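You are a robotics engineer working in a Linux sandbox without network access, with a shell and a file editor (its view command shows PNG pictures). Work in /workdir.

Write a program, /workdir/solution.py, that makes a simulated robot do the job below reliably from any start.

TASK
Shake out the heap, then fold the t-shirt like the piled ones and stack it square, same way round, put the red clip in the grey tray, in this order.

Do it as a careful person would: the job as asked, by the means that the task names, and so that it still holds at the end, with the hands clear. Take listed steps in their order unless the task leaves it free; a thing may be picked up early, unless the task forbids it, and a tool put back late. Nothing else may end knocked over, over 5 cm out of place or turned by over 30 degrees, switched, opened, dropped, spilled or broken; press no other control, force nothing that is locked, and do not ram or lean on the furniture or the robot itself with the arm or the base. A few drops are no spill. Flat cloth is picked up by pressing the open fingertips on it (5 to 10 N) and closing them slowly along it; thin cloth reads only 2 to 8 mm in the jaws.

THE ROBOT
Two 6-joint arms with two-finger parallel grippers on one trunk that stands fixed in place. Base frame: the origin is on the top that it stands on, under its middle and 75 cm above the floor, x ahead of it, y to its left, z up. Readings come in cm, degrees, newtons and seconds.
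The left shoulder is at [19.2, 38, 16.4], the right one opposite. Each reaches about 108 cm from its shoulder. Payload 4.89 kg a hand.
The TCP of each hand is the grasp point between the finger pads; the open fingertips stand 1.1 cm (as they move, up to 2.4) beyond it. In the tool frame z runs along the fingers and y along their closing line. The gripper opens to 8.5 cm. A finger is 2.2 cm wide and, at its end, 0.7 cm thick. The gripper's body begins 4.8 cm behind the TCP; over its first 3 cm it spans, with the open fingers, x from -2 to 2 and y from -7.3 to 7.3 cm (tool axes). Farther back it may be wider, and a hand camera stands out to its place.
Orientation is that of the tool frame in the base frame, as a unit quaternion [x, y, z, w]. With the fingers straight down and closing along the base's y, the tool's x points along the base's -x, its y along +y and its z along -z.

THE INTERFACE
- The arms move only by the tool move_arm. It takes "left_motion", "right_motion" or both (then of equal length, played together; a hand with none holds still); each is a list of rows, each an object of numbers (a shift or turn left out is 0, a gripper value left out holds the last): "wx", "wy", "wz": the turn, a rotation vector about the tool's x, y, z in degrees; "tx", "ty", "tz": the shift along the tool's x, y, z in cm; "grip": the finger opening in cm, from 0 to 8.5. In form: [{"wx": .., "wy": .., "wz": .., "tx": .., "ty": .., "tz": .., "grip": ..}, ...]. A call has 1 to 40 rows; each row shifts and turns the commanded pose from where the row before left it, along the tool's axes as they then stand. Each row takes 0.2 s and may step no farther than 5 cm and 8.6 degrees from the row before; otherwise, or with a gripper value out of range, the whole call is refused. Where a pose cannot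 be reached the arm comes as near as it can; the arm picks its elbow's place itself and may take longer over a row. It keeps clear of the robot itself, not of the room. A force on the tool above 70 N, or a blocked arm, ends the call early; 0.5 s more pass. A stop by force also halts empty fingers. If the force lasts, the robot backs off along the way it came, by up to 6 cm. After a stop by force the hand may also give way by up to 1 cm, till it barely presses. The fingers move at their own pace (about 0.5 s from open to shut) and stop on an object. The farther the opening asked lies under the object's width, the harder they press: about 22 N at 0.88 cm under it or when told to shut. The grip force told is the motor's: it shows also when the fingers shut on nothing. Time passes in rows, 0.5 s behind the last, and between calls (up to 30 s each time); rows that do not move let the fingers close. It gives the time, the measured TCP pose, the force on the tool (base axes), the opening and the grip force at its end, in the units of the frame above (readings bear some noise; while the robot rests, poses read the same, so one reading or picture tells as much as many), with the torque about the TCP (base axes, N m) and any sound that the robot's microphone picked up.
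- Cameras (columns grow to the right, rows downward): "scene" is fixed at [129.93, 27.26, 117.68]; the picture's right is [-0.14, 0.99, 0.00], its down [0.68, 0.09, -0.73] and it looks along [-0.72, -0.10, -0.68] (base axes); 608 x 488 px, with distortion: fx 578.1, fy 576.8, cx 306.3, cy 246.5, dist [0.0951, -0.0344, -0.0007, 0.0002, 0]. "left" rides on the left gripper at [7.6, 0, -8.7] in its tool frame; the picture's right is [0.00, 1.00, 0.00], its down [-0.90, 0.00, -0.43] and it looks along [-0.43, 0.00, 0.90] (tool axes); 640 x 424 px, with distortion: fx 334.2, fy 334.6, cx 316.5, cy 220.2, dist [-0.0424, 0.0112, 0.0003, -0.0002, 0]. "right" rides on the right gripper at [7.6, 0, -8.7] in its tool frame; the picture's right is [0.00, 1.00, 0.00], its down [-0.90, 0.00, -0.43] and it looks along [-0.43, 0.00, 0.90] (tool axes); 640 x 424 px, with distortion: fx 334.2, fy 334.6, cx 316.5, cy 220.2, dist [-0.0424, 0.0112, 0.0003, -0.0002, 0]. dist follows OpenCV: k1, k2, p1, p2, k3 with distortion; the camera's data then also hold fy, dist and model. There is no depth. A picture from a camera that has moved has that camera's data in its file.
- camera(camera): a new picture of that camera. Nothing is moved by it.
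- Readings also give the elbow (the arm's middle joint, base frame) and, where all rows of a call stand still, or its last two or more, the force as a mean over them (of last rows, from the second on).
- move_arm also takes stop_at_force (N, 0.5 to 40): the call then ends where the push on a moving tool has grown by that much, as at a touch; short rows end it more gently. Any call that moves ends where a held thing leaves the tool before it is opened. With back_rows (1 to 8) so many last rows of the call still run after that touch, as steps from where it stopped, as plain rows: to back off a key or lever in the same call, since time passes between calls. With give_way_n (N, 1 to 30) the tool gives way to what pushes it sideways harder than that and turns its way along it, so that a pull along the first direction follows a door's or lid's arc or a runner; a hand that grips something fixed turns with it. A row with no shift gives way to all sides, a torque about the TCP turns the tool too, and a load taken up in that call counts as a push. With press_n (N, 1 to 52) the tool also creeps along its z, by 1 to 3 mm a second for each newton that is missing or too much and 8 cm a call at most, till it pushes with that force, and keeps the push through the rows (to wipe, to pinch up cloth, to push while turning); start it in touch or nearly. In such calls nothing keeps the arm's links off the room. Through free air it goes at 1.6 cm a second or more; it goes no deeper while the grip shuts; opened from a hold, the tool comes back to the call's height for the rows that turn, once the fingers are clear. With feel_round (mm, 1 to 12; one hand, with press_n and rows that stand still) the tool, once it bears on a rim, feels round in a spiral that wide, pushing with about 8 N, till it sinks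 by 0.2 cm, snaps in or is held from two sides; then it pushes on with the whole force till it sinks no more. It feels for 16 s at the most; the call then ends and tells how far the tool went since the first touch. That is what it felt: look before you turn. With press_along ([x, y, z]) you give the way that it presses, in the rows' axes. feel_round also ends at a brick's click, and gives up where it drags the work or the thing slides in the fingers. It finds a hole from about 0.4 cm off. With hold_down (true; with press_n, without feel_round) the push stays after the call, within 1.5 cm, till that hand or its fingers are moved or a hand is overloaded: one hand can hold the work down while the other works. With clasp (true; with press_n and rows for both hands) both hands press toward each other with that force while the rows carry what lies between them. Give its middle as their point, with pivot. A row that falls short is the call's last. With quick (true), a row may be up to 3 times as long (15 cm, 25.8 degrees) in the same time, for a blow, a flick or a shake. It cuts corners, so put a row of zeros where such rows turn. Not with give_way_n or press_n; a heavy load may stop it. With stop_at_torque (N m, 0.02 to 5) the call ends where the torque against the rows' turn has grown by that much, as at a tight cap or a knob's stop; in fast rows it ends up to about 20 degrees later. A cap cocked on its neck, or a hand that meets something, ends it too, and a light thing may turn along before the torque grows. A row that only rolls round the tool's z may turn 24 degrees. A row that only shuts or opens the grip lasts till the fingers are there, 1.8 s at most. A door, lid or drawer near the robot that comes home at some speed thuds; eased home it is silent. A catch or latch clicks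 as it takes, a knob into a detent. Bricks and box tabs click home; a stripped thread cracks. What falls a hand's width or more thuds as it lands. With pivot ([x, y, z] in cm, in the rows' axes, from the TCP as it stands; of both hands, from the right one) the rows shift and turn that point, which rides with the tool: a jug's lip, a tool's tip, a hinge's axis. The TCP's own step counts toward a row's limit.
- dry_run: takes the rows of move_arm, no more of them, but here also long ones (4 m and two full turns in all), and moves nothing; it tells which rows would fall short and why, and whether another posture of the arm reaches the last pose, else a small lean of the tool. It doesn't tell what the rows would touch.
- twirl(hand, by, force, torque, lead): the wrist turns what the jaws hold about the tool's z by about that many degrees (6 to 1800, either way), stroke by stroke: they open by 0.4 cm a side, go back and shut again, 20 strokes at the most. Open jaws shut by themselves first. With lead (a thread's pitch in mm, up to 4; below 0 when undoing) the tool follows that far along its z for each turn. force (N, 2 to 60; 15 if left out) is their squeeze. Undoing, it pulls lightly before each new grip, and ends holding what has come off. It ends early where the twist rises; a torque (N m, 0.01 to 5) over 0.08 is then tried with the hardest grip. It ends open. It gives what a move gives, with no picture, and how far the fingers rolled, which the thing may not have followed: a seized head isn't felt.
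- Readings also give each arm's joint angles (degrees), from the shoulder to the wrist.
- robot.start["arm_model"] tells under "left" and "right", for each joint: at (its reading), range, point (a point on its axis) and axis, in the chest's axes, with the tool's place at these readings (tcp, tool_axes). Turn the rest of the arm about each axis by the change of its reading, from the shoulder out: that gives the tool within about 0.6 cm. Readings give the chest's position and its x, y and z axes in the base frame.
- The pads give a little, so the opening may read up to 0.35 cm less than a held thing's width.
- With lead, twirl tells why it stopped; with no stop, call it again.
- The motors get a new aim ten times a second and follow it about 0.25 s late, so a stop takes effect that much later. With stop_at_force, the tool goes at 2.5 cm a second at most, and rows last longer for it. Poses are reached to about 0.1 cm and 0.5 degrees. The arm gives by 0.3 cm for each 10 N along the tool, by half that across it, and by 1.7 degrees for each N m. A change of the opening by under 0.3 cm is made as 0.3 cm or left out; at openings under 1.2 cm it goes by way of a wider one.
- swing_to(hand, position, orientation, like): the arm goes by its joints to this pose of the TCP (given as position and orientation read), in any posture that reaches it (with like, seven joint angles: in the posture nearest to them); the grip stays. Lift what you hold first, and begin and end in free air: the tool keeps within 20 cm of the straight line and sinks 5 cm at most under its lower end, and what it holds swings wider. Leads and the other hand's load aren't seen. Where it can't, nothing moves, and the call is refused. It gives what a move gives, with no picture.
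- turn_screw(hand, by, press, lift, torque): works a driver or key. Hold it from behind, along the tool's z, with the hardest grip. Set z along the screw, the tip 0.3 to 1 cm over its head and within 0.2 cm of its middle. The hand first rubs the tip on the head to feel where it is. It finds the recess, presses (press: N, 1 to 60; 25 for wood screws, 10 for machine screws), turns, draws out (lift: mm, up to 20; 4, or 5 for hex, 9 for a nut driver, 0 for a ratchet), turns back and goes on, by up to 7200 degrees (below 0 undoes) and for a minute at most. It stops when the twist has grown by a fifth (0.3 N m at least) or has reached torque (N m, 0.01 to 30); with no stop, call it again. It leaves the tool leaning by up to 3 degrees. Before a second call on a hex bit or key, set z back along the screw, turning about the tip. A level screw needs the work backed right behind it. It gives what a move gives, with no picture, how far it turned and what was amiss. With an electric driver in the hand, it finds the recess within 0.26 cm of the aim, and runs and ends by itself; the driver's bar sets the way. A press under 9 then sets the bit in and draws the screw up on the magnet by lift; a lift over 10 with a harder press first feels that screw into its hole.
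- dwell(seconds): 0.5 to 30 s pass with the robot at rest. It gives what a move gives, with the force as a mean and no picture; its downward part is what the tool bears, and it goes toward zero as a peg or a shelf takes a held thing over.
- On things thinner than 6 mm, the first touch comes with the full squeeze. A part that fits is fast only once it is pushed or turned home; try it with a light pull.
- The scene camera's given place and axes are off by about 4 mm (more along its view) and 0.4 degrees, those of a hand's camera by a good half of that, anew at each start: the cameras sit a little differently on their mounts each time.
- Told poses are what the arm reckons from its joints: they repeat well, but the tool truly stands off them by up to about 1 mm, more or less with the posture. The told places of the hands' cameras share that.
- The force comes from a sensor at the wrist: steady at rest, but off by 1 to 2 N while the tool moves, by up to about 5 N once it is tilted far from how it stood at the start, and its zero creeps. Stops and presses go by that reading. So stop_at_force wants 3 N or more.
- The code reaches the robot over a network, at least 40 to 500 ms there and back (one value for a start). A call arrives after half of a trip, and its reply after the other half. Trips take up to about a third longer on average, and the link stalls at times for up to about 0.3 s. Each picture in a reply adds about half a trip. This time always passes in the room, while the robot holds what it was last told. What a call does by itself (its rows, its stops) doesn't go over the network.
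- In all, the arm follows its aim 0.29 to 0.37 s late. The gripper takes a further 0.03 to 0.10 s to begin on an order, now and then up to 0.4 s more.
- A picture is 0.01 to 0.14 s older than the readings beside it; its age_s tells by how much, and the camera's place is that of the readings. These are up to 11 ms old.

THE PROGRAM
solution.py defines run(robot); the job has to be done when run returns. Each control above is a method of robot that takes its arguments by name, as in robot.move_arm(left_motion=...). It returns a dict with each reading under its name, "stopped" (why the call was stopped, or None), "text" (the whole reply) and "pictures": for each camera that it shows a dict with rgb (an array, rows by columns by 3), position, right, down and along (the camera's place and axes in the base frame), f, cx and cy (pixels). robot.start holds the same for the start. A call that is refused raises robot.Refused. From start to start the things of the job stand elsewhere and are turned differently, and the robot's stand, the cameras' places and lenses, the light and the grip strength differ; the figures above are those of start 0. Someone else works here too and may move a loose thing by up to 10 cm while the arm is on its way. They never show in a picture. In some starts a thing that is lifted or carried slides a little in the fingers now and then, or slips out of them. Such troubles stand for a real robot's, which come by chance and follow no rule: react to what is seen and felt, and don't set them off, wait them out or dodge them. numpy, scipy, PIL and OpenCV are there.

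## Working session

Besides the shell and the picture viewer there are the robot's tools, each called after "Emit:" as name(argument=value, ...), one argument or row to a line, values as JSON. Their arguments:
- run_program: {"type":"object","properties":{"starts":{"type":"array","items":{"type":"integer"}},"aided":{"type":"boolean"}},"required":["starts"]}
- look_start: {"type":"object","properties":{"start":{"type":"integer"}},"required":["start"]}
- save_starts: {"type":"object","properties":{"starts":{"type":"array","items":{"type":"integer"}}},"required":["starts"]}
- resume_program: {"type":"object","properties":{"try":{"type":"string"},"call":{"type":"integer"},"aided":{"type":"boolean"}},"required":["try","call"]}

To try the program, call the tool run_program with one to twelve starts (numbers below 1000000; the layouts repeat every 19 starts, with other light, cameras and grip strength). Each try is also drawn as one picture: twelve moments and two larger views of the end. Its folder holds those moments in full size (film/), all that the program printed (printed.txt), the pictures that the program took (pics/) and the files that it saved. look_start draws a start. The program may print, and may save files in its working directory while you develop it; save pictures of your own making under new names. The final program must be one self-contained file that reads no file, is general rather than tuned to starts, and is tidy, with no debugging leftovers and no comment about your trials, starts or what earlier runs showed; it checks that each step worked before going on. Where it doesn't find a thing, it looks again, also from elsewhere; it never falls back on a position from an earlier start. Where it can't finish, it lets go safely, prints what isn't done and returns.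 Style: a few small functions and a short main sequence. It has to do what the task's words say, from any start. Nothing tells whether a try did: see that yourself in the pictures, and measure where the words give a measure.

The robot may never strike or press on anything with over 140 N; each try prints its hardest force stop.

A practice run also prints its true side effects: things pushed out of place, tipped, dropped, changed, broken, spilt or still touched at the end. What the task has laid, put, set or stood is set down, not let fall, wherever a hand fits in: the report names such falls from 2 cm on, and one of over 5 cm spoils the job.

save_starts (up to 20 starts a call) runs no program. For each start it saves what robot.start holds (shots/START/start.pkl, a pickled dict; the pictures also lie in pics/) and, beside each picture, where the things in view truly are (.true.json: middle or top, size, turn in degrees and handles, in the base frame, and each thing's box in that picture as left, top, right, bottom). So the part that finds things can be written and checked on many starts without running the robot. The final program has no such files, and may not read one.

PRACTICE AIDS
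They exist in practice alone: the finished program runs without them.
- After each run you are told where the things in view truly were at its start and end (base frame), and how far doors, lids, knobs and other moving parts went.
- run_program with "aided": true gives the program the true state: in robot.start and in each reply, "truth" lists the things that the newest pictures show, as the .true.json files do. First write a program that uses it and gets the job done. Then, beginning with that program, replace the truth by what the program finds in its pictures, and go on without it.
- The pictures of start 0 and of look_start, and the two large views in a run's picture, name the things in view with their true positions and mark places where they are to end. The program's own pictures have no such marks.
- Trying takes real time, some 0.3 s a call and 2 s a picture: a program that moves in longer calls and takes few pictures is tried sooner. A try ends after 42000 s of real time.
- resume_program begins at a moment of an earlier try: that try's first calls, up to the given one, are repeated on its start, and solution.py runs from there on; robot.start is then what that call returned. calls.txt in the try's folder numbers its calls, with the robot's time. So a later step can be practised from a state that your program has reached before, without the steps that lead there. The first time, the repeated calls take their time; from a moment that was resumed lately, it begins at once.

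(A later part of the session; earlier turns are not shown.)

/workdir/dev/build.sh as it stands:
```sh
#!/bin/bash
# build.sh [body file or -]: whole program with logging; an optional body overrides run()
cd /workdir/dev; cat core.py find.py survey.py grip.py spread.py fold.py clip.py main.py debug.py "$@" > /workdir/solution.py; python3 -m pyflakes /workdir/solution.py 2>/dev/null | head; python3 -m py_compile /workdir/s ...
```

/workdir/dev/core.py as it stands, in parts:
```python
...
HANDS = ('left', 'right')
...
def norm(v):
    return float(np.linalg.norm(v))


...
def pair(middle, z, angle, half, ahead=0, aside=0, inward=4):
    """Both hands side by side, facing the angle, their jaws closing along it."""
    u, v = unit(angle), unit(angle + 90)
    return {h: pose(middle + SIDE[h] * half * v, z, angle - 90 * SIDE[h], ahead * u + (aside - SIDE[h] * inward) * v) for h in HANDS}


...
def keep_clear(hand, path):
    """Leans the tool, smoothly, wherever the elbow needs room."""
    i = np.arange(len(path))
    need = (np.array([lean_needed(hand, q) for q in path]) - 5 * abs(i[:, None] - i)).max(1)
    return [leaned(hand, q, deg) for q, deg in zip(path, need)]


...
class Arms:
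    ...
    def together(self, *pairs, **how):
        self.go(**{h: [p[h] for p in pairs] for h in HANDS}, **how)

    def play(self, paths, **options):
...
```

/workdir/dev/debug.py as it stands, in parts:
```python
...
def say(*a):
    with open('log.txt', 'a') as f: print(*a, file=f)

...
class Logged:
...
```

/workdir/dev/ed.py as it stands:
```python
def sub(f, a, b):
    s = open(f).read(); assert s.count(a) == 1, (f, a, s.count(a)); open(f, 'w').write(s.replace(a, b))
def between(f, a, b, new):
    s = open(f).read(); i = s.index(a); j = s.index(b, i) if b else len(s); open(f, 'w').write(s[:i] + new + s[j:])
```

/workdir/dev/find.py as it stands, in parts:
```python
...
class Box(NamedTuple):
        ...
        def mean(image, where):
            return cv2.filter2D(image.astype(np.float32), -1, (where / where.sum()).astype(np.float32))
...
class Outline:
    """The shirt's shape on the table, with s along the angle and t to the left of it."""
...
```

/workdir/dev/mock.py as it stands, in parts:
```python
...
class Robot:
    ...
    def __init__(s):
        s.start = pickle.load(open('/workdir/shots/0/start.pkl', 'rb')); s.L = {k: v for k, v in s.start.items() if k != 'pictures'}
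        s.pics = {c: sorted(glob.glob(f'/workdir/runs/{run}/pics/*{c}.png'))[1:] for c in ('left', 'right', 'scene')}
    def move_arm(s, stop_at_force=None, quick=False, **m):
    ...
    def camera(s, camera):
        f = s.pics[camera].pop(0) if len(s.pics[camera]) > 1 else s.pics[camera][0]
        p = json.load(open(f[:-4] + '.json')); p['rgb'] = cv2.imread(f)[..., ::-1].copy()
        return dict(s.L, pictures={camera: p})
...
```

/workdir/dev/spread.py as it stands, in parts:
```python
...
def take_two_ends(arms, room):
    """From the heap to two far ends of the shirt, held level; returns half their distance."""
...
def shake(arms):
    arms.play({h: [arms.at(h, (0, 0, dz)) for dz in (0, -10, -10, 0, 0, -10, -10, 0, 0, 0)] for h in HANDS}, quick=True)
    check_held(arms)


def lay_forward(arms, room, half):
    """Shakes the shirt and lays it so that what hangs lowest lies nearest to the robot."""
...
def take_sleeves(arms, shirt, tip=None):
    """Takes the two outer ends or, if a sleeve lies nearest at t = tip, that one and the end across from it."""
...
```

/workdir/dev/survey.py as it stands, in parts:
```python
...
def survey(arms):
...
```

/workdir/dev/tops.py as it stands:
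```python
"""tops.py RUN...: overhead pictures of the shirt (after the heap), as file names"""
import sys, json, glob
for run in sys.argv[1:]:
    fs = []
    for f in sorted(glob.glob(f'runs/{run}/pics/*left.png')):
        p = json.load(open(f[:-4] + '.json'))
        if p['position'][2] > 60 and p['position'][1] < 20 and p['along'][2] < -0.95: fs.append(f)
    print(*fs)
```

View /workdir/view/a.png

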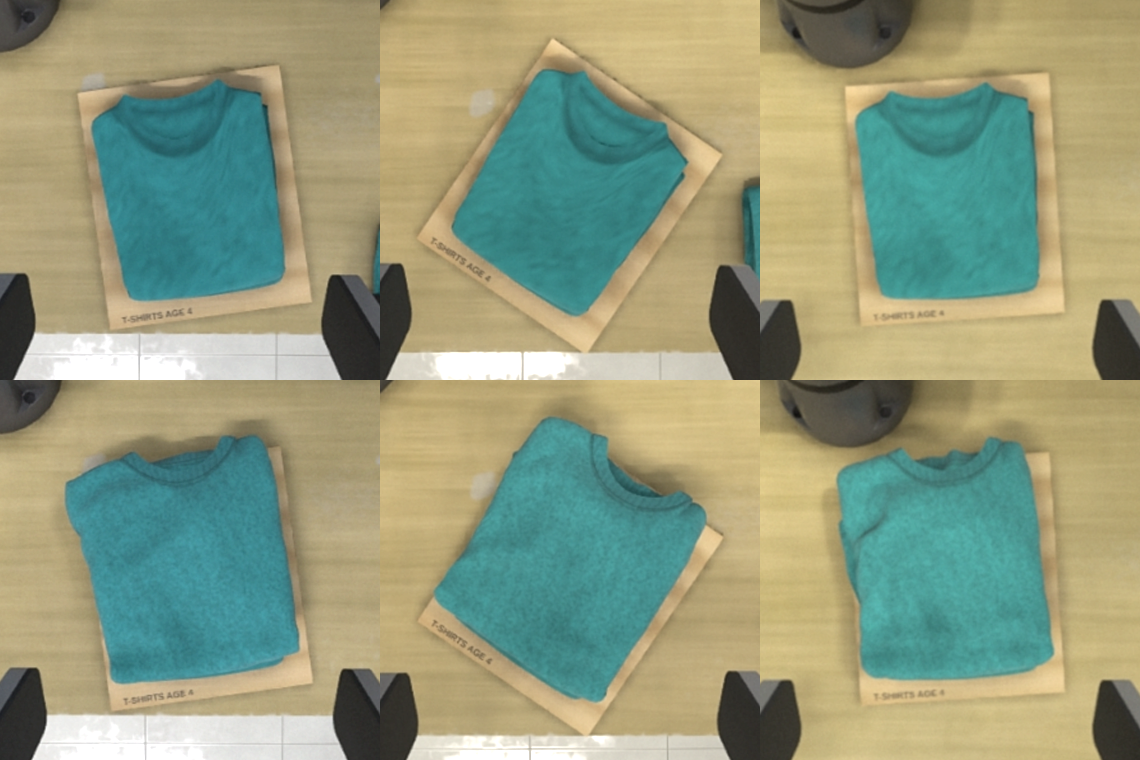

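View /workdir/runs/033_start10/film.png

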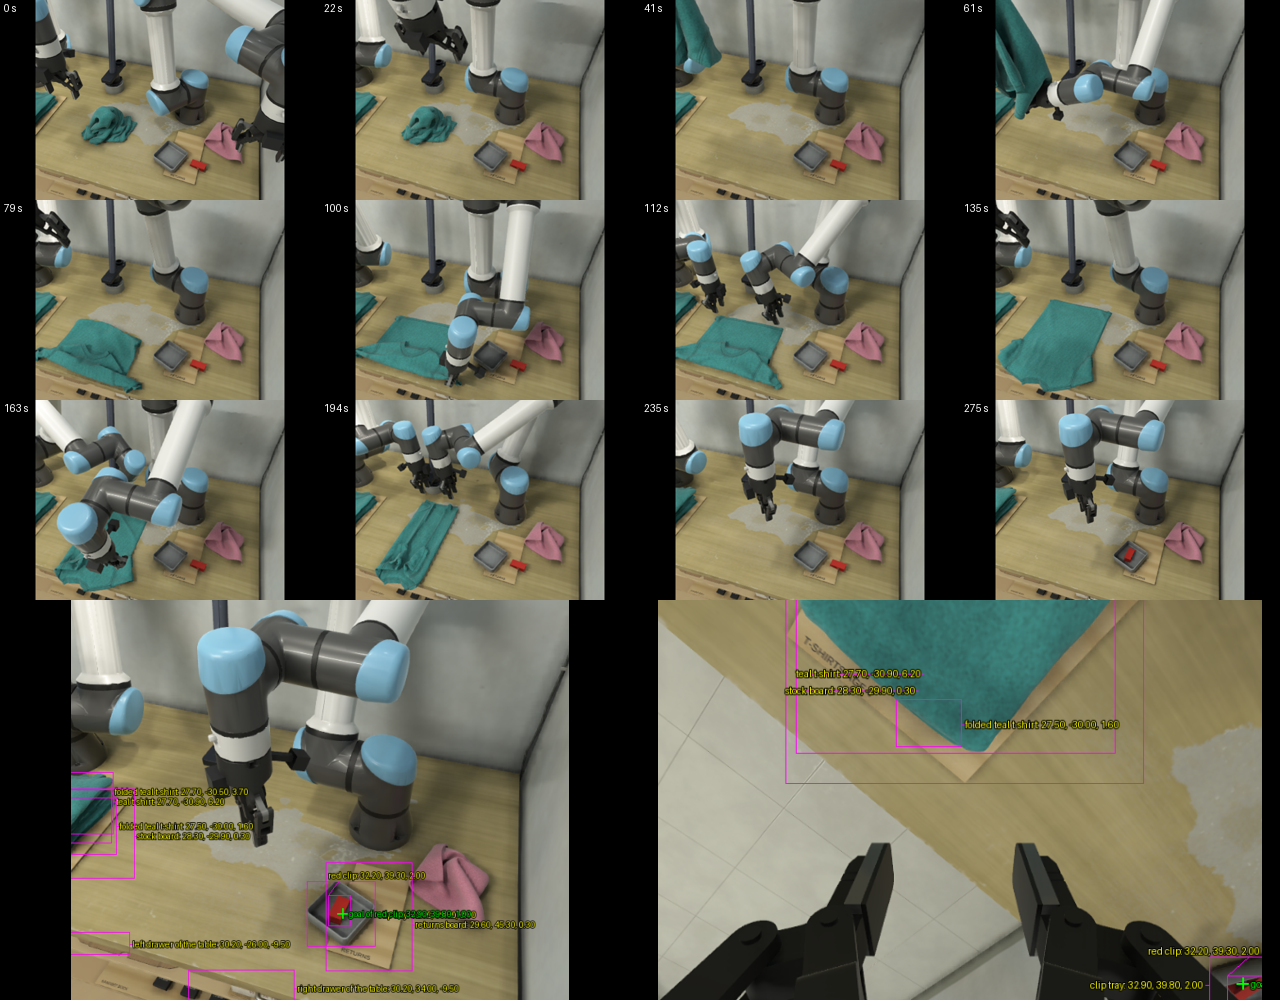

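```bash
cd /workdir/dev
cat > /tmp/body.py <<'EOF'

def truth_of(arms):
    L = arms.robot.r.camera(camera='scene')
    T = [th for th in L.get('truth', []) if th.get('name') == 'teal t-shirt' and 'own_corners' in th]
    return np.array(T[0]['own_corners']) if T else np.zeros((4, 3))

def run(robot):
    arms = Arms(Logged(robot))
    room = survey(arms)
    half = take_two_ends(arms, room)
    y = room.lane + 2 * (room.lane > 12)
    def at(x, z, ahead=0, inward=10, h=None):
        return pair(np.array([x, y]), z, 0, h or half, ahead, inward=inward)
    for k in range(3):
        arms.together(at(room.edge - 12, 48, 0, 25))
        C = truth_of(arms)
        d = [min(norm(C[i] - arms.aim[h][:3]) for i in (2, 3)) for h in HANDS]
        say('held', np.round(d, 1), np.round(C).tolist())
        if max(d) < 12: break
        shirt = Outline(lay_forward(arms, room, half), room.pile, (10, room.lane), 0)
        half = take_sleeves(arms, shirt, shirt.t[shirt.s < shirt.s.min() + 2].mean())
    else: return
    e = room.edge
    def V0(): arms.together(at(15, 43, -30), at(15, 41, -30), at(21, 32, -20), at(e - 3.5, 2), step=3.5)
    def V1(): arms.together(at(14, 43, -30), at(14, 38, -30), at(18, 27, -25), at(34, 22, -10), at(e - 3.5, 4))
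    def V2():
        arms.together(at(15, 43, -30))
        arms.play({h: [q[h] for q in (at(15, 43, -30), at(25, 36, -25), at(35, 25, -15), at(e - 6, 14, -5), at(e - 3.5, 6), at(e - 3.5, 4))] for h in HANDS}, quick=True)
    def V3(): arms.together(at(13, 44, -30), at(13, 39, -30), at(38, 24, -10), at(e - 3.5, 4))
    def V4(): arms.together(at(e + 6, 42), at(e + 6, 22), at(e - 24, 20), at(16, 4, -20, 5, 15))
    for rep in range(2):
        for name, V in (('V0', V0), ('V1', V1), ('V2', V2), ('V3', V3), ('V4', V4)):
            if rep and name == 'V0': continue
            arms.together(at(e - 12, 48, 0, 25)); shake(arms); V()
            C = truth_of(arms)
            say(name, round(norm(C[0] - C[1]), 1), np.round(C[:2], 1).tolist())
            arms.together(at(e - 14, 25, 0, 15))
EOF
./build.sh /tmp/body.py; cp ../runs/033_start17/pics/000_scene.png /tmp/x.png; python3 - <<'EOF'
s=open('/workdir/dev/mock.py').read()
s=s.replace("*{c}.png'))[1:]","*{c}.png'))[c != 'scene':]"); open('/workdir/dev/mock.py','w').write(s)
EOF
python3 mock.py 033_start17;  grep -v '^\[' /tmp/mock/log.txt | cut -c1-100 | tail -4; sed -i 's/if max(d) < 12: break/if max(d) < 12 or not C.any(): break/' /tmp/body.py; ./build.sh /tmp/body.py; python3 mock.py 033_start17; grep -v '^\[' /tmp/mock/log.txt | cut -c1-100 | tail -2
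```

```text
tip [44.4 14.6 24.8] 43.3
held [71.2 61.8] [[0.0, 0.0, 0.0], [0.0, 0.0, 0.0], [0.0, 0.0, 0.0], [0.0, 0.0, 0.0]]
held [69.1 61.4] [[0.0, 0.0, 0.0], [0.0, 0.0, 0.0], [0.0, 0.0, 0.0], [0.0, 0.0, 0.0]]
held [68.3 61.4] [[0.0, 0.0, 0.0], [0.0, 0.0, 0.0], [0.0, 0.0, 0.0], [0.0, 0.0, 0.0]]
V0 0.0 [[0.0, 0.0, 0.0], [0.0, 0.0, 0.0]]
V1 0.0 [[0.0, 0.0, 0.0], [0.0, 0.0, 0.0]]Traceback (most recent call last):
  File "/workdir/dev/mock.py", line 27, in <module>
    runpy.run_path('/workdir/solution.py')['run'](Robot())
    ~~~~~~~~~~~~~~~~~~~~~~~~~~~~~~~~~~~~~~~~~~~~~^^^^^^^^^
  File "/workdir/solution.py", line 993, in run
    arms.together(at(e - 12, 48, 0, 25)); shake(arms); V()
                                                       ~^^
  File "/workdir/solution.py", line 987, in V2
    arms.play({h: [q[h] for q in (at(15, 43, -30), at(25, 36, -25), at(35, 25, -15), at(e - 6, 14, -5), at(e - 3.5, 6), at(e - 3.5, 4))] for h in HANDS}, quick=True)
    ~~~~~~~~~^^^^^^^^^^^^^^^^^^^^^^^^^^^^^^^^^^^^^^^^^^^^^^^^^^^^^^^^^^^^^^^^^^^^^^^^^^^^^^^^^^^^^^^^^^^^^^^^^^^^^^^^^^^^^^^^^^^^^^^^^^^^^^^^^^^^^^^^^^^^^^^^^^^^^^^^
  File "/workdir/solution.py", line 183, in play
    raise Trouble(self.last['stopped'] or 'an arm fell short')
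<run_path>.Trouble: an arm fell short
```

```bash
cd /workdir/dev; ls /tmp/body.py ../runs | tail -4; python3 - <<'EOF'
from ed import *
sub('/tmp/body.py', "arms.play({h: [q[h] for q in (at(15, 43, -30), at(25, 36, -25), at(35, 25, -15), at(e - 6, 14, -5), at(e - 3.5, 6), at(e - 3.5, 4))] for h in HANDS}, quick=True)",
 "arms.play({h: [arms.aim[h]] + keep_clear(h, [q[h] for q in (at(25, 36, -25), at(35, 26, -15), at(e - 6, 15, -5), at(e - 3.5, 7), at(e - 3.5, 4))]) for h in HANDS}, quick=True)")
EOF
./build.sh /tmp/body.py; python3 mock.py 033_start17; grep -v '^\[' /tmp/mock/log.txt | cut -c1-100 | tail -3
```

```text
033_start14
033_start17
033_start4
033_start5
V2 0.0 [[0.0, 0.0, 0.0], [0.0, 0.0, 0.0]]
V3 0.0 [[0.0, 0.0, 0.0], [0.0, 0.0, 0.0]]
V4 0.0 [[0.0, 0.0, 0.0], [0.0, 0.0, 0.0]]
```

Emit:
run_program(
  starts=[4,5,10,17],
  aided=true,
)

```text
start 4: the program crashed; ended at 97 s after 50 calls; force stops 1, the hardest at 70 N; side effects: tee pile is still touched; returned tee is still touched; picture: runs/034_start4/film.png
truly, at the start (base frame, cm): teal t-shirt middle [37.8, 67.1, 3.7], its own corners (two of the hem, then the upper outer ends) [[37.3, 75.0, 0.2], [38.9, 67.8, 0.1], [28.8, 61.6, 0.1], [45.7, 73.1, 0.2]], the middle of its top edge [37.1, 58.7, 0.5], 19% lying open; red clip middle [36.5, 50.5, 1.6], turned 0.0 degrees; grey tray top [24.8, 44.6, 1.0], turned -17.0 degrees; washcloth middle [12.0, 64.8, 2.2], its own corners [[13.1, 69.6, 0.3], [5.9, 60.8, 0.3], [15.4, 62.7, 3.9], [21.3, 71.8, 0.3]], 28% lying open; clip tray middle [24.8, 44.6, 2.0], turned -17.0 degrees; returns board middle [27.0, 47.2, 0.3], turned 101.0 degrees; folded teal t-shirt middle [26.3, -20.9, 3.7], turned 103.0 degrees; folded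 teal t-shirt middle [26.1, -20.7, 1.6], turned 101.0 degrees; stock board middle [26.9, -20.3, 0.3], turned 102.0 degrees
truly, at the end (base frame, cm): teal t-shirt middle [37.3, 11.0, 1.3], its own corners (two of the hem, then the upper outer ends) [[32.2, 16.3, 0.2], [42.0, 35.4, 0.2], [24.4, 23.0, 0.3], [44.2, -12.0, 1.1]], the middle of its top edge [30.9, -1.4, 0.2], 46% lying open; red clip middle [36.5, 50.5, 1.6], turned 0.0 degrees; grey tray top [24.8, 44.6, 1.0], turned -17.0 degrees; folded teal t-shirt middle [30.2, -20.0, 3.4], turned 99.0 degrees; folded teal t-shirt middle [28.3, -20.5, 1.6], turned 100.0 degrees; stock board middle [28.9, -20.1, 0.3], turned 102.0 degrees; left drawer of the table middle [25.2, -21.0, -9.5], slid to 0.0 (shut 0.0, open 31.0); right drawer of the table middle [25.2, 39.0, -9.5], slid to 0.0 (shut 0.0, open 31.0); clip tray middle [24.8, 44.6, 2.0], turned -17.0 degrees; returns board middle [27.0, 47.2, 0.3], turned 101.0 degrees; gift box middle [23.5, 31.8, -22.7], turned 90.0 degrees; brown mailer right front ear middle [34.2, 6.0, -25.6], turned to -0.0 degrees (shut 90.0, open 0.0); brown mailer front wall middle [34.3, -6.0, -25.6], turned to 0.0 degrees (shut 90.0, open 0.0); brown mailer left front ear middle [34.2, -18.0, -25.6], turned to -0.0 degrees (shut 90.0, open 0.0); gift board middle [23.5, 43.0, -24.8], turned 90.0 degrees; purple jar middle [34.8, 45.8, -21.8], turned 27.0 degrees
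truly, parts that move: left drawer of the table slides from 0 (shut) to 310 (open) mm: 0 at the start, 0 to 0 on the way, 0 at the end; right drawer of the table slides from 0 (shut) to 310 (open) mm: 0 at the start, 0 to 0 on the way, 0 at the end; brown mailer left front ear turns from 90 (shut) to 0 (open) degrees: -0 at the start, -0 to -0 on the way, -0 at the end; brown mailer front wall turns from 90 (shut) to 0 (open) degrees: 0 at the start, 0 to 0 on the way, 0 at the end; brown mailer right front ear turns from 90 (shut) to 0 (open) degrees: -0 at the start, -0 to -0 on the way, -0 at the end
Traceback (most recent call last):
  File "solution.py", line 980, in run
    half = take_sleeves(arms, shirt, shirt.t[shirt.s < shirt.s.min() + 2].mean())
  File "solution.py", line 658, in take_sleeves
    half = take_edge(arms, shirt, *ends)
  File "solution.py", line 519, in take_edge
    pinch(arms, holds)
    ~~~~~^^^^^^^^^^^^^
  File "solution.py", line 491, in pinch
    arms.go(**{h: [k.fingers(opening, height + z) for z in (2, 0.7, 0.1)] for h, k in holds.items()})
    ~~~~~~~^^^^^^^^^^^^^^^^^^^^^^^^^^^^^^^^^^^^^^^^^^^^^^^^^^^^^^^^^^^^^^^^^^^^^^^^^^^^^^^^^^^^^^^^^^
  File "solution.py", line 166, in go
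    self.play(subdivide(paths, step + 0.3, turn + 0.4), **(options or {}))
    ~~~~~~~~~^^^^^^^^^^^^^^^^^^^^^^^^^^^^^^^^^^^^^^^^^^^^^^^^^^^^^^^^^^^^^
  File "solution.py", line 183, in play
    raise Trouble(self.last['stopped'] or 'an arm fell short')
<run_path>.Trouble: stopped in row 3 (right hand): the force on the tool passed its limit at 70 N (the readings are from after the stop); the commanded pose is now the measured one

start 5: the program ran to its end; ended at 201 s after 97 calls; force stops 0; side effects: returned tee is still touched; picture: runs/034_start5/film.png
truly, at the start (base frame, cm): teal t-shirt middle [26.9, 10.1, 3.7], its own corners (two of the hem, then the upper outer ends) [[18.9, 10.1, 0.2], [26.3, 11.3, 0.1], [31.8, 0.7, 0.1], [21.5, 18.3, 0.1]], the middle of its top edge [35.2, 8.8, 0.5], 19% lying open; red clip middle [34.6, 49.0, 1.6], turned 120.0 degrees; grey tray top [34.0, 38.6, 1.0], turned 4.0 degrees; clip tray middle [34.0, 38.6, 2.0], turned 4.0 degrees; returns board middle [29.6, 43.5, 0.3], turned 97.0 degrees; washcloth middle [17.0, 59.8, 2.2], its own corners [[18.1, 64.6, 0.3], [10.9, 55.8, 0.3], [20.4, 57.7, 3.9], [26.3, 66.8, 0.3]], 28% lying open; folded teal t-shirt middle [28.8, -29.5, 3.7], turned 86.0 degrees; folded teal t-shirt middle [28.9, -28.3, 1.6], turned 84.0 degrees; stock board middle [29.5, -29.1, 0.3], turned 85.0 degrees
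truly, at the end (base frame, cm): teal t-shirt middle [37.3, 8.0, 13.5], its own corners (two of the hem, then the upper outer ends) [[45.2, -6.5, 1.0], [44.4, 24.2, 0.2], [35.4, 25.9, 16.8], [37.5, -11.7, 21.9]], the middle of its top edge [31.9, 6.5, 20.2], 31% lying open; red clip middle [34.6, 49.0, 1.6], turned 120.0 degrees; grey tray top [34.0, 38.6, 1.0], turned 4.0 degrees; clip tray middle [34.0, 38.6, 2.0], turned 4.0 degrees; folded teal t-shirt middle [28.8, -29.5, 3.7], turned 86.0 degrees; folded teal t-shirt middle [28.9, -28.3, 1.6], turned 84.0 degrees; stock board middle [29.5, -29.1, 0.3], turned 85.0 degrees; returns board middle [29.6, 43.5, 0.3], turned 97.0 degrees; right drawer of the table middle [30.2, 34.0, -9.5], slid to 0.0 (shut 0.0, open 31.0); left drawer of the table middle [30.2, -26.0, -9.5], slid to 0.0 (shut 0.0, open 31.0)
truly, parts that move: left drawer of the table slides from 0 (shut) to 310 (open) mm: 0 at the start, 0 to 0 on the way, 0 at the end; right drawer of the table slides from 0 (shut) to 310 (open) mm: 0 at the start, 0 to 0 on the way, 0 at the end; brown mailer left outer wall turns from 90 (shut) to 0 (open) degrees: -0 at the start, -0 to -0 on the way, -0 at the end; brown mailer left front ear turns from 90 (shut) to 0 (open) degrees: -0 at the start, -0 to -0 on the way, -0 at the end; brown mailer front wall turns from 90 (shut) to 0 (open) degrees: 0 at the start, 0 to 0 on the way, 0 at the end; brown mailer right inner wall turns from 90 (shut) to 0 (open) degrees: 0 at the start, 0 to 0 on the way, 0 at the end; brown mailer right wall top turns from 90 (shut) to 0 (open) degrees: 0 at the start, 0 to 0 on the way, 0 at the end; brown mailer right outer wall turns from 90 (shut) to 0 (open) degrees: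 -0 at the start, -0 to -0 on the way, -0 at the end

start 10: the program ran to its end; ended at 238 s after 123 calls; force stops 0; side effects: returned tee is still touched; picture: runs/034_start10/film.png
truly, at the start (base frame, cm): teal t-shirt middle [26.9, 10.1, 3.7], its own corners (two of the hem, then the upper outer ends) [[18.9, 10.1, 0.2], [26.3, 11.3, 0.1], [31.8, 0.7, 0.1], [21.5, 18.3, 0.1]], the middle of its top edge [35.2, 8.8, 0.5], 19% lying open; red clip middle [33.1, 50.9, 1.6], turned 79.0 degrees; grey tray top [32.9, 39.8, 1.0], turned -22.0 degrees; returns board middle [29.6, 45.3, 0.3], turned 89.0 degrees; washcloth middle [17.0, 59.8, 2.2], its own corners [[18.1, 64.6, 0.3], [10.9, 55.8, 0.3], [20.4, 57.7, 3.9], [26.3, 66.8, 0.3]], 28% lying open; clip tray middle [32.9, 39.8, 2.0], turned -22.0 degrees
truly, at the end (base frame, cm): teal t-shirt middle [39.7, 10.3, 12.3], its own corners (two of the hem, then the upper outer ends) [[50.9, -7.9, 0.2], [52.0, 23.9, -3.0], [37.0, 27.9, 17.7], [36.3, -11.1, 24.3]], the middle of its top edge [32.3, 13.6, 21.5], 44% lying open; red clip middle [33.1, 50.9, 1.6], turned 79.0 degrees; grey tray top [32.9, 39.8, 1.0], turned -22.0 degrees; clip tray middle [32.9, 39.8, 2.0], turned -22.0 degrees; folded teal t-shirt middle [27.6, -30.4, 3.7], turned 95.0 degrees; returns board middle [29.6, 45.3, 0.3], turned 89.0 degrees; folded teal t-shirt middle [27.4, -29.9, 1.6], turned 93.0 degrees; stock board middle [28.3, -29.9, 0.3], turned 94.0 degrees; right drawer of the table middle [30.2, 34.0, -9.5], slid to 0.0 (shut 0.0, open 31.0); left drawer of the table middle [30.2, -26.0, -9.5], slid to 0.0 (shut 0.0, open 31.0)
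truly, parts that move: left drawer of the table slides from 0 (shut) to 310 (open) mm: 0 at the start, 0 to 0 on the way, 0 at the end; right drawer of the table slides from 0 (shut) to 310 (open) mm: 0 at the start, 0 to 0 on the way, 0 at the end; brown mailer left front ear turns from 90 (shut) to 0 (open) degrees: -0 at the start, -0 to -0 on the way, -0 at the end; brown mailer front wall turns from 90 (shut) to 0 (open) degrees: 0 at the start, 0 to 0 on the way, 0 at the end; brown mailer right front ear turns from 90 (shut) to 0 (open) degrees: -0 at the start, -0 to -0 on the way, -0 at the end

start 17: the program crashed; ended at 148 s after 74 calls; force stops 0; side effects: returned tee is still touched; picture: runs/034_start17/film.png
truly, at the start (base frame, cm): teal t-shirt middle [26.1, 19.9, 3.7], its own corners (two of the hem, then the upper outer ends) [[34.1, 19.9, 0.2], [26.7, 18.7, 0.1], [21.2, 29.3, 0.1], [31.5, 11.7, 0.1]], the middle of its top edge [17.8, 21.2, 0.5], 19% lying open; red clip middle [40.5, 61.8, 1.5], turned -3.0 degrees; grey tray top [30.4, 51.3, 1.0], turned 136.0 degrees; clip tray middle [30.4, 51.3, 2.0], turned 136.0 degrees; folded teal t-shirt middle [29.0, -17.1, 3.7], turned 62.0 degrees; returns board middle [32.6, 55.4, 0.3], turned 89.0 degrees; folded teal t-shirt middle [29.7, -16.9, 1.6], turned 59.0 degrees; stock board middle [29.9, -17.0, 0.3], turned 61.0 degrees; left drawer of the table middle [30.2, -16.0, -9.5], slid to 0.0 (shut 0.0, open 31.0)
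truly, at the end (base frame, cm): teal t-shirt middle [29.7, 13.8, 1.0], its own corners (two of the hem, then the upper outer ends) [[50.4, -3.2, 0.3], [51.0, 29.0, 1.1], [16.1, 33.2, 4.4], [19.2, -2.9, 2.0]], the middle of its top edge [18.3, 14.1, 0.2], 75% lying open; red clip middle [40.5, 61.8, 1.5], turned -3.0 degrees; grey tray top [30.4, 51.3, 1.0], turned 136.0 degrees; folded teal t-shirt middle [32.1, -16.7, 3.7], turned 60.0 degrees; folded teal t-shirt middle [32.8, -16.5, 1.6], turned 57.0 degrees; stock board middle [33.0, -16.6, 0.3], turned 59.0 degrees; right drawer of the table middle [30.2, 44.0, -9.5], slid to 0.0 (shut 0.0, open 31.0); left drawer of the table middle [30.2, -16.0, -9.5], slid to 0.0 (shut 0.0, open 31.0); clip tray middle [30.4, 51.3, 2.0], turned 136.0 degrees; returns board middle [32.6, 55.4, 0.3], turned 89.0 degrees; gift box middle [28.5, 36.8, -22.7], turned 90.0 degrees; brown mailer front wall middle [39.3, -1.0, -25.6], turned to 0.0 degrees (shut 90.0, open 0.0); gift board middle [28.5, 48.0, -24.8], turned 90.0 degrees; brown mailer right front ear middle [39.2, 11.0, -25.6], turned to -0.0 degrees (shut 90.0, open 0.0); washcloth middle [17.0, 69.8, 2.2], its own corners [[18.1, 74.6, 0.3], [10.9, 65.8, 0.3], [20.4, 67.7, 3.9], [26.3, 76.8, 0.3]], 28% lying open; brown mailer left front ear middle [39.2, -13.0, -25.6], turned to -0.0 degrees (shut 90.0, open 0.0)
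truly, parts that move: left drawer of the table slides from 0 (shut) to 310 (open) mm: 0 at the start, 0 to 0 on the way, 0 at the end; right drawer of the table slides from 0 (shut) to 310 (open) mm: 0 at the start, 0 to 0 on the way, 0 at the end; brown mailer left front ear turns from 90 (shut) to 0 (open) degrees: -0 at the start, -0 to -0 on the way, -0 at the end; brown mailer front wall turns from 90 (shut) to 0 (open) degrees: 0 at the start, 0 to 0 on the way, 0 at the end; brown mailer right front ear turns from 90 (shut) to 0 (open) degrees: -0 at the start, -0 to -0 on the way, -0 at the end
Traceback (most recent call last):
  File "solution.py", line 993, in run
    arms.together(at(e - 12, 48, 0, 25)); shake(arms); V()
                                                       ~^^
  File "solution.py", line 989, in V4
    def V4(): arms.together(at(e + 6, 42), at(e + 6, 22), at(e - 24, 20), at(16, 4, -20, 5, 15))
              ~~~~~~~~~~~~~^^^^^^^^^^^^^^^^^^^^^^^^^^^^^^^^^^^^^^^^^^^^^^^^^^^^^^^^^^^^^^^^^^^^^
  File "solution.py", line 169, in together
    self.go(**{h: [p[h] for p in pairs] for h in HANDS}, **how)
    ~~~~~~~^^^^^^^^^^^^^^^^^^^^^^^^^^^^^^^^^^^^^^^^^^^^^^^^^^^^
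  File "solution.py", line 166, in go
    self.play(subdivide(paths, step + 0.3, turn + 0.4), **(options or {}))
    ~~~~~~~~~^^^^^^^^^^^^^^^^^^^^^^^^^^^^^^^^^^^^^^^^^^^^^^^^^^^^^^^^^^^^^
  File "solution.py", line 183, in play
    raise Trouble(self.last['stopped'] or 'an arm fell short')
<run_path>.Trouble: an arm fell short
```

```bash
cd /workdir; for s in 5 10 17 4; do echo == $s; grep -v '^\[' runs/034_start$s/log.txt | grep -v 'tray\|pile ends\|^tip' | cut -c1-130; done; tail -1 runs/034_start17/log.txt | cut -c1-250; tail -16 runs/034_start4/log.txt | cut -c1-110;  python3 dev/orth.py 6 4 58 -26 40 0.25 0.5 $(ls runs/034_start5/pics/*scene.png | tail -9) $(ls runs/034_start10/pics/*scene.png | tail -9) $(ls runs/034_start17/pics/*scene.png | tail -4) $(python3 dev/tops.py 034_start4)
```

```text
== 5
room 50.4 [ 29.1 -29.3] [-3.7 21.6 17.5  4.5] 6.5
held [29.7  1.8] [[45.0, 12.0, 35.0], [38.0, 31.0, 52.0], [41.0, 20.0, 20.0], [38.0, -15.0, 50.0]]
held [8.7 3.7] [[41.0, -6.0, 18.0], [40.0, 23.0, 15.0], [34.0, 24.0, 41.0], [39.0, -12.0, 46.0]]
V0 28.7 [[23.1, -4.8, 0.2], [21.8, 23.9, 1.2]]
V1 29.5 [[18.1, -5.9, 0.2], [16.2, 23.5, 1.2]]
V2 30.6 [[24.8, -7.1, 0.2], [23.0, 23.4, 1.2]]
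V3 29.8 [[25.3, -6.7, 0.2], [23.3, 23.0, 1.2]]
V4 30.6 [[45.2, -6.4, 1.0], [45.0, 24.2, 0.2]]
V1 30.3 [[17.9, -7.0, 0.2], [16.4, 23.2, 1.2]]
V2 30.5 [[24.4, -7.3, 0.2], [23.0, 23.2, 1.2]]
V3 30.4 [[25.1, -7.3, 0.2], [23.3, 23.0, 1.2]]
V4 30.7 [[44.8, -6.5, 1.0], [44.4, 24.2, 0.2]]
== 10
room 50.4 [ 27.8 -30.4] [ 5.2 21.8 17.5  4.6] 9.0
held [ 3.3 28.8] [[39.0, -12.0, 47.0], [40.0, 10.0, 29.0], [38.0, 34.0, 50.0], [37.0, -0.0, 22.0]]
held [7.2 3.2] [[41.0, -5.0, 13.0], [36.0, 24.0, 13.0], [39.0, 28.0, 41.0], [37.0, -11.0, 47.0]]
V0 29.9 [[16.8, -6.5, 0.2], [15.0, 23.3, 0.2]]
V1 31.0 [[14.5, -7.1, 0.2], [12.1, 23.8, 0.2]]
V2 31.7 [[19.6, -6.6, 0.2], [18.0, 25.1, 0.8]]
V3 31.7 [[18.5, -6.8, 0.2], [16.9, 24.9, 0.2]]
V4 32.6 [[51.2, -8.4, 0.2], [52.0, 24.1, -1.6]]
V1 31.7 [[14.6, -7.5, 0.2], [12.7, 24.1, 0.3]]
V2 32.1 [[19.5, -6.7, 0.2], [18.3, 25.4, 0.4]]
V3 31.9 [[18.7, -6.6, 0.2], [17.9, 25.3, 0.2]]
V4 32.6 [[51.3, -8.3, 0.1], [52.1, 24.3, -1.4]]
== 17
room 50.0 [ 29.  -17.2] [-28.1  21.9  17.9   4.6] 12.5
held [27.9  3.8] [[41.0, 20.0, 31.0], [38.0, 38.0, 50.0], [34.0, 27.0, 22.0], [38.0, -9.0, 51.0]]
held [3.9 4.1] [[38.0, -2.0, 15.0], [41.0, 28.0, 13.0], [37.0, 35.0, 45.0], [40.0, -5.0, 45.0]]
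V0 30.5 [[17.1, -1.9, 0.2], [19.8, 28.5, 1.1]]
V1 31.2 [[14.2, -2.7, 0.2], [17.9, 28.3, 0.9]]
V2 31.5 [[20.1, -2.9, 0.2], [19.7, 28.6, 0.3]]
V3 31.6 [[18.9, -3.2, 0.2], [18.2, 28.4, 0.3]]
== 4
room 45.4 [ 26.5 -20.8] [13.5 21.8 17.5  4.6] 10.5
held [25.5  1. ] [[36.0, 15.0, 29.0], [33.0, 35.0, 49.0], [33.0, 24.0, 24.0], [33.0, -11.0, 49.0]]
[68] t=148 L18.0,29.6,7.7 F0 w0.19 R16.9,-0.7,6.2 F1 w0.29  left hand n: row 22 (row 22: the arm would meet the robot's body; short by 1.8 cm and 1.0 degrees)
[35] t=69 L33.3,33.5,50.3 F-0 w0.24 R33.3,-12.5,50.3 F-0 w0.27 
[36] t=70 L33.3,33.5,50.3 F-0 w0.24 R33.3,-12.5,50.3 F-0 w0.27 
held [25.5  1. ] [[36.0, 15.0, 29.0], [33.0, 35.0, 49.0], [33.0, 24.0, 24.0], [33.0, -11.0, 49.0]]
[37] t=70 L33.3,33.5,50.3 F-0 w0.24 R33.4,-12.5,50.3 F-0 w0.27 
[38] t=73 L33.3,33.4,50.3 F-0 w0.24 R33.3,-12.4,50.2 F-1 w0.27 
[39] t=78 L41.9,32.8,4.5 F0 w0.24 R41.8,-11.7,4.5 F-0 w0.27 
[40] t=81 L42.6,34.6,12.5 F-0 w2.97 R42.4,-13.6,12.4 F-0 w3.00 
[41] t=85 L41.2,10.6,51.0 F-0 w8.52 R38.0,-22.1,24.5 F-0 w3.00 
[42] look left [[[32,16,0],[42,35,0],[24,24,0],[42,-12,1]],0.47]
[43] t=89 L24.1,18.3,11.3 F0 w3.99 R37.6,-11.6,11.3 F1 w3.99 
[44] t=90 L24.1,18.4,7.4 F-0 w3.99 R37.6,-11.6,7.3 F1 w3.99 
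[45] t=91 L24.1,18.4,2.5 F2 w4.05 R37.6,-11.5,3.2 F23 w4.95 
[46] t=94 L26.1,18.4,2.7 F9 w0.27 R39.4,-11.5,3.2 F20 w4.95 
[47] t=95 R39.7,-11.5,5.7 F3 w4.35 
[48] t=96 R38.3,-11.6,7.3 F0 w4.05 
[49] t=97 R38.3,-11.5,6.1 F2 w4.23 stopped in row 3 (right hand): the force on the tool passed its limit at 70
```

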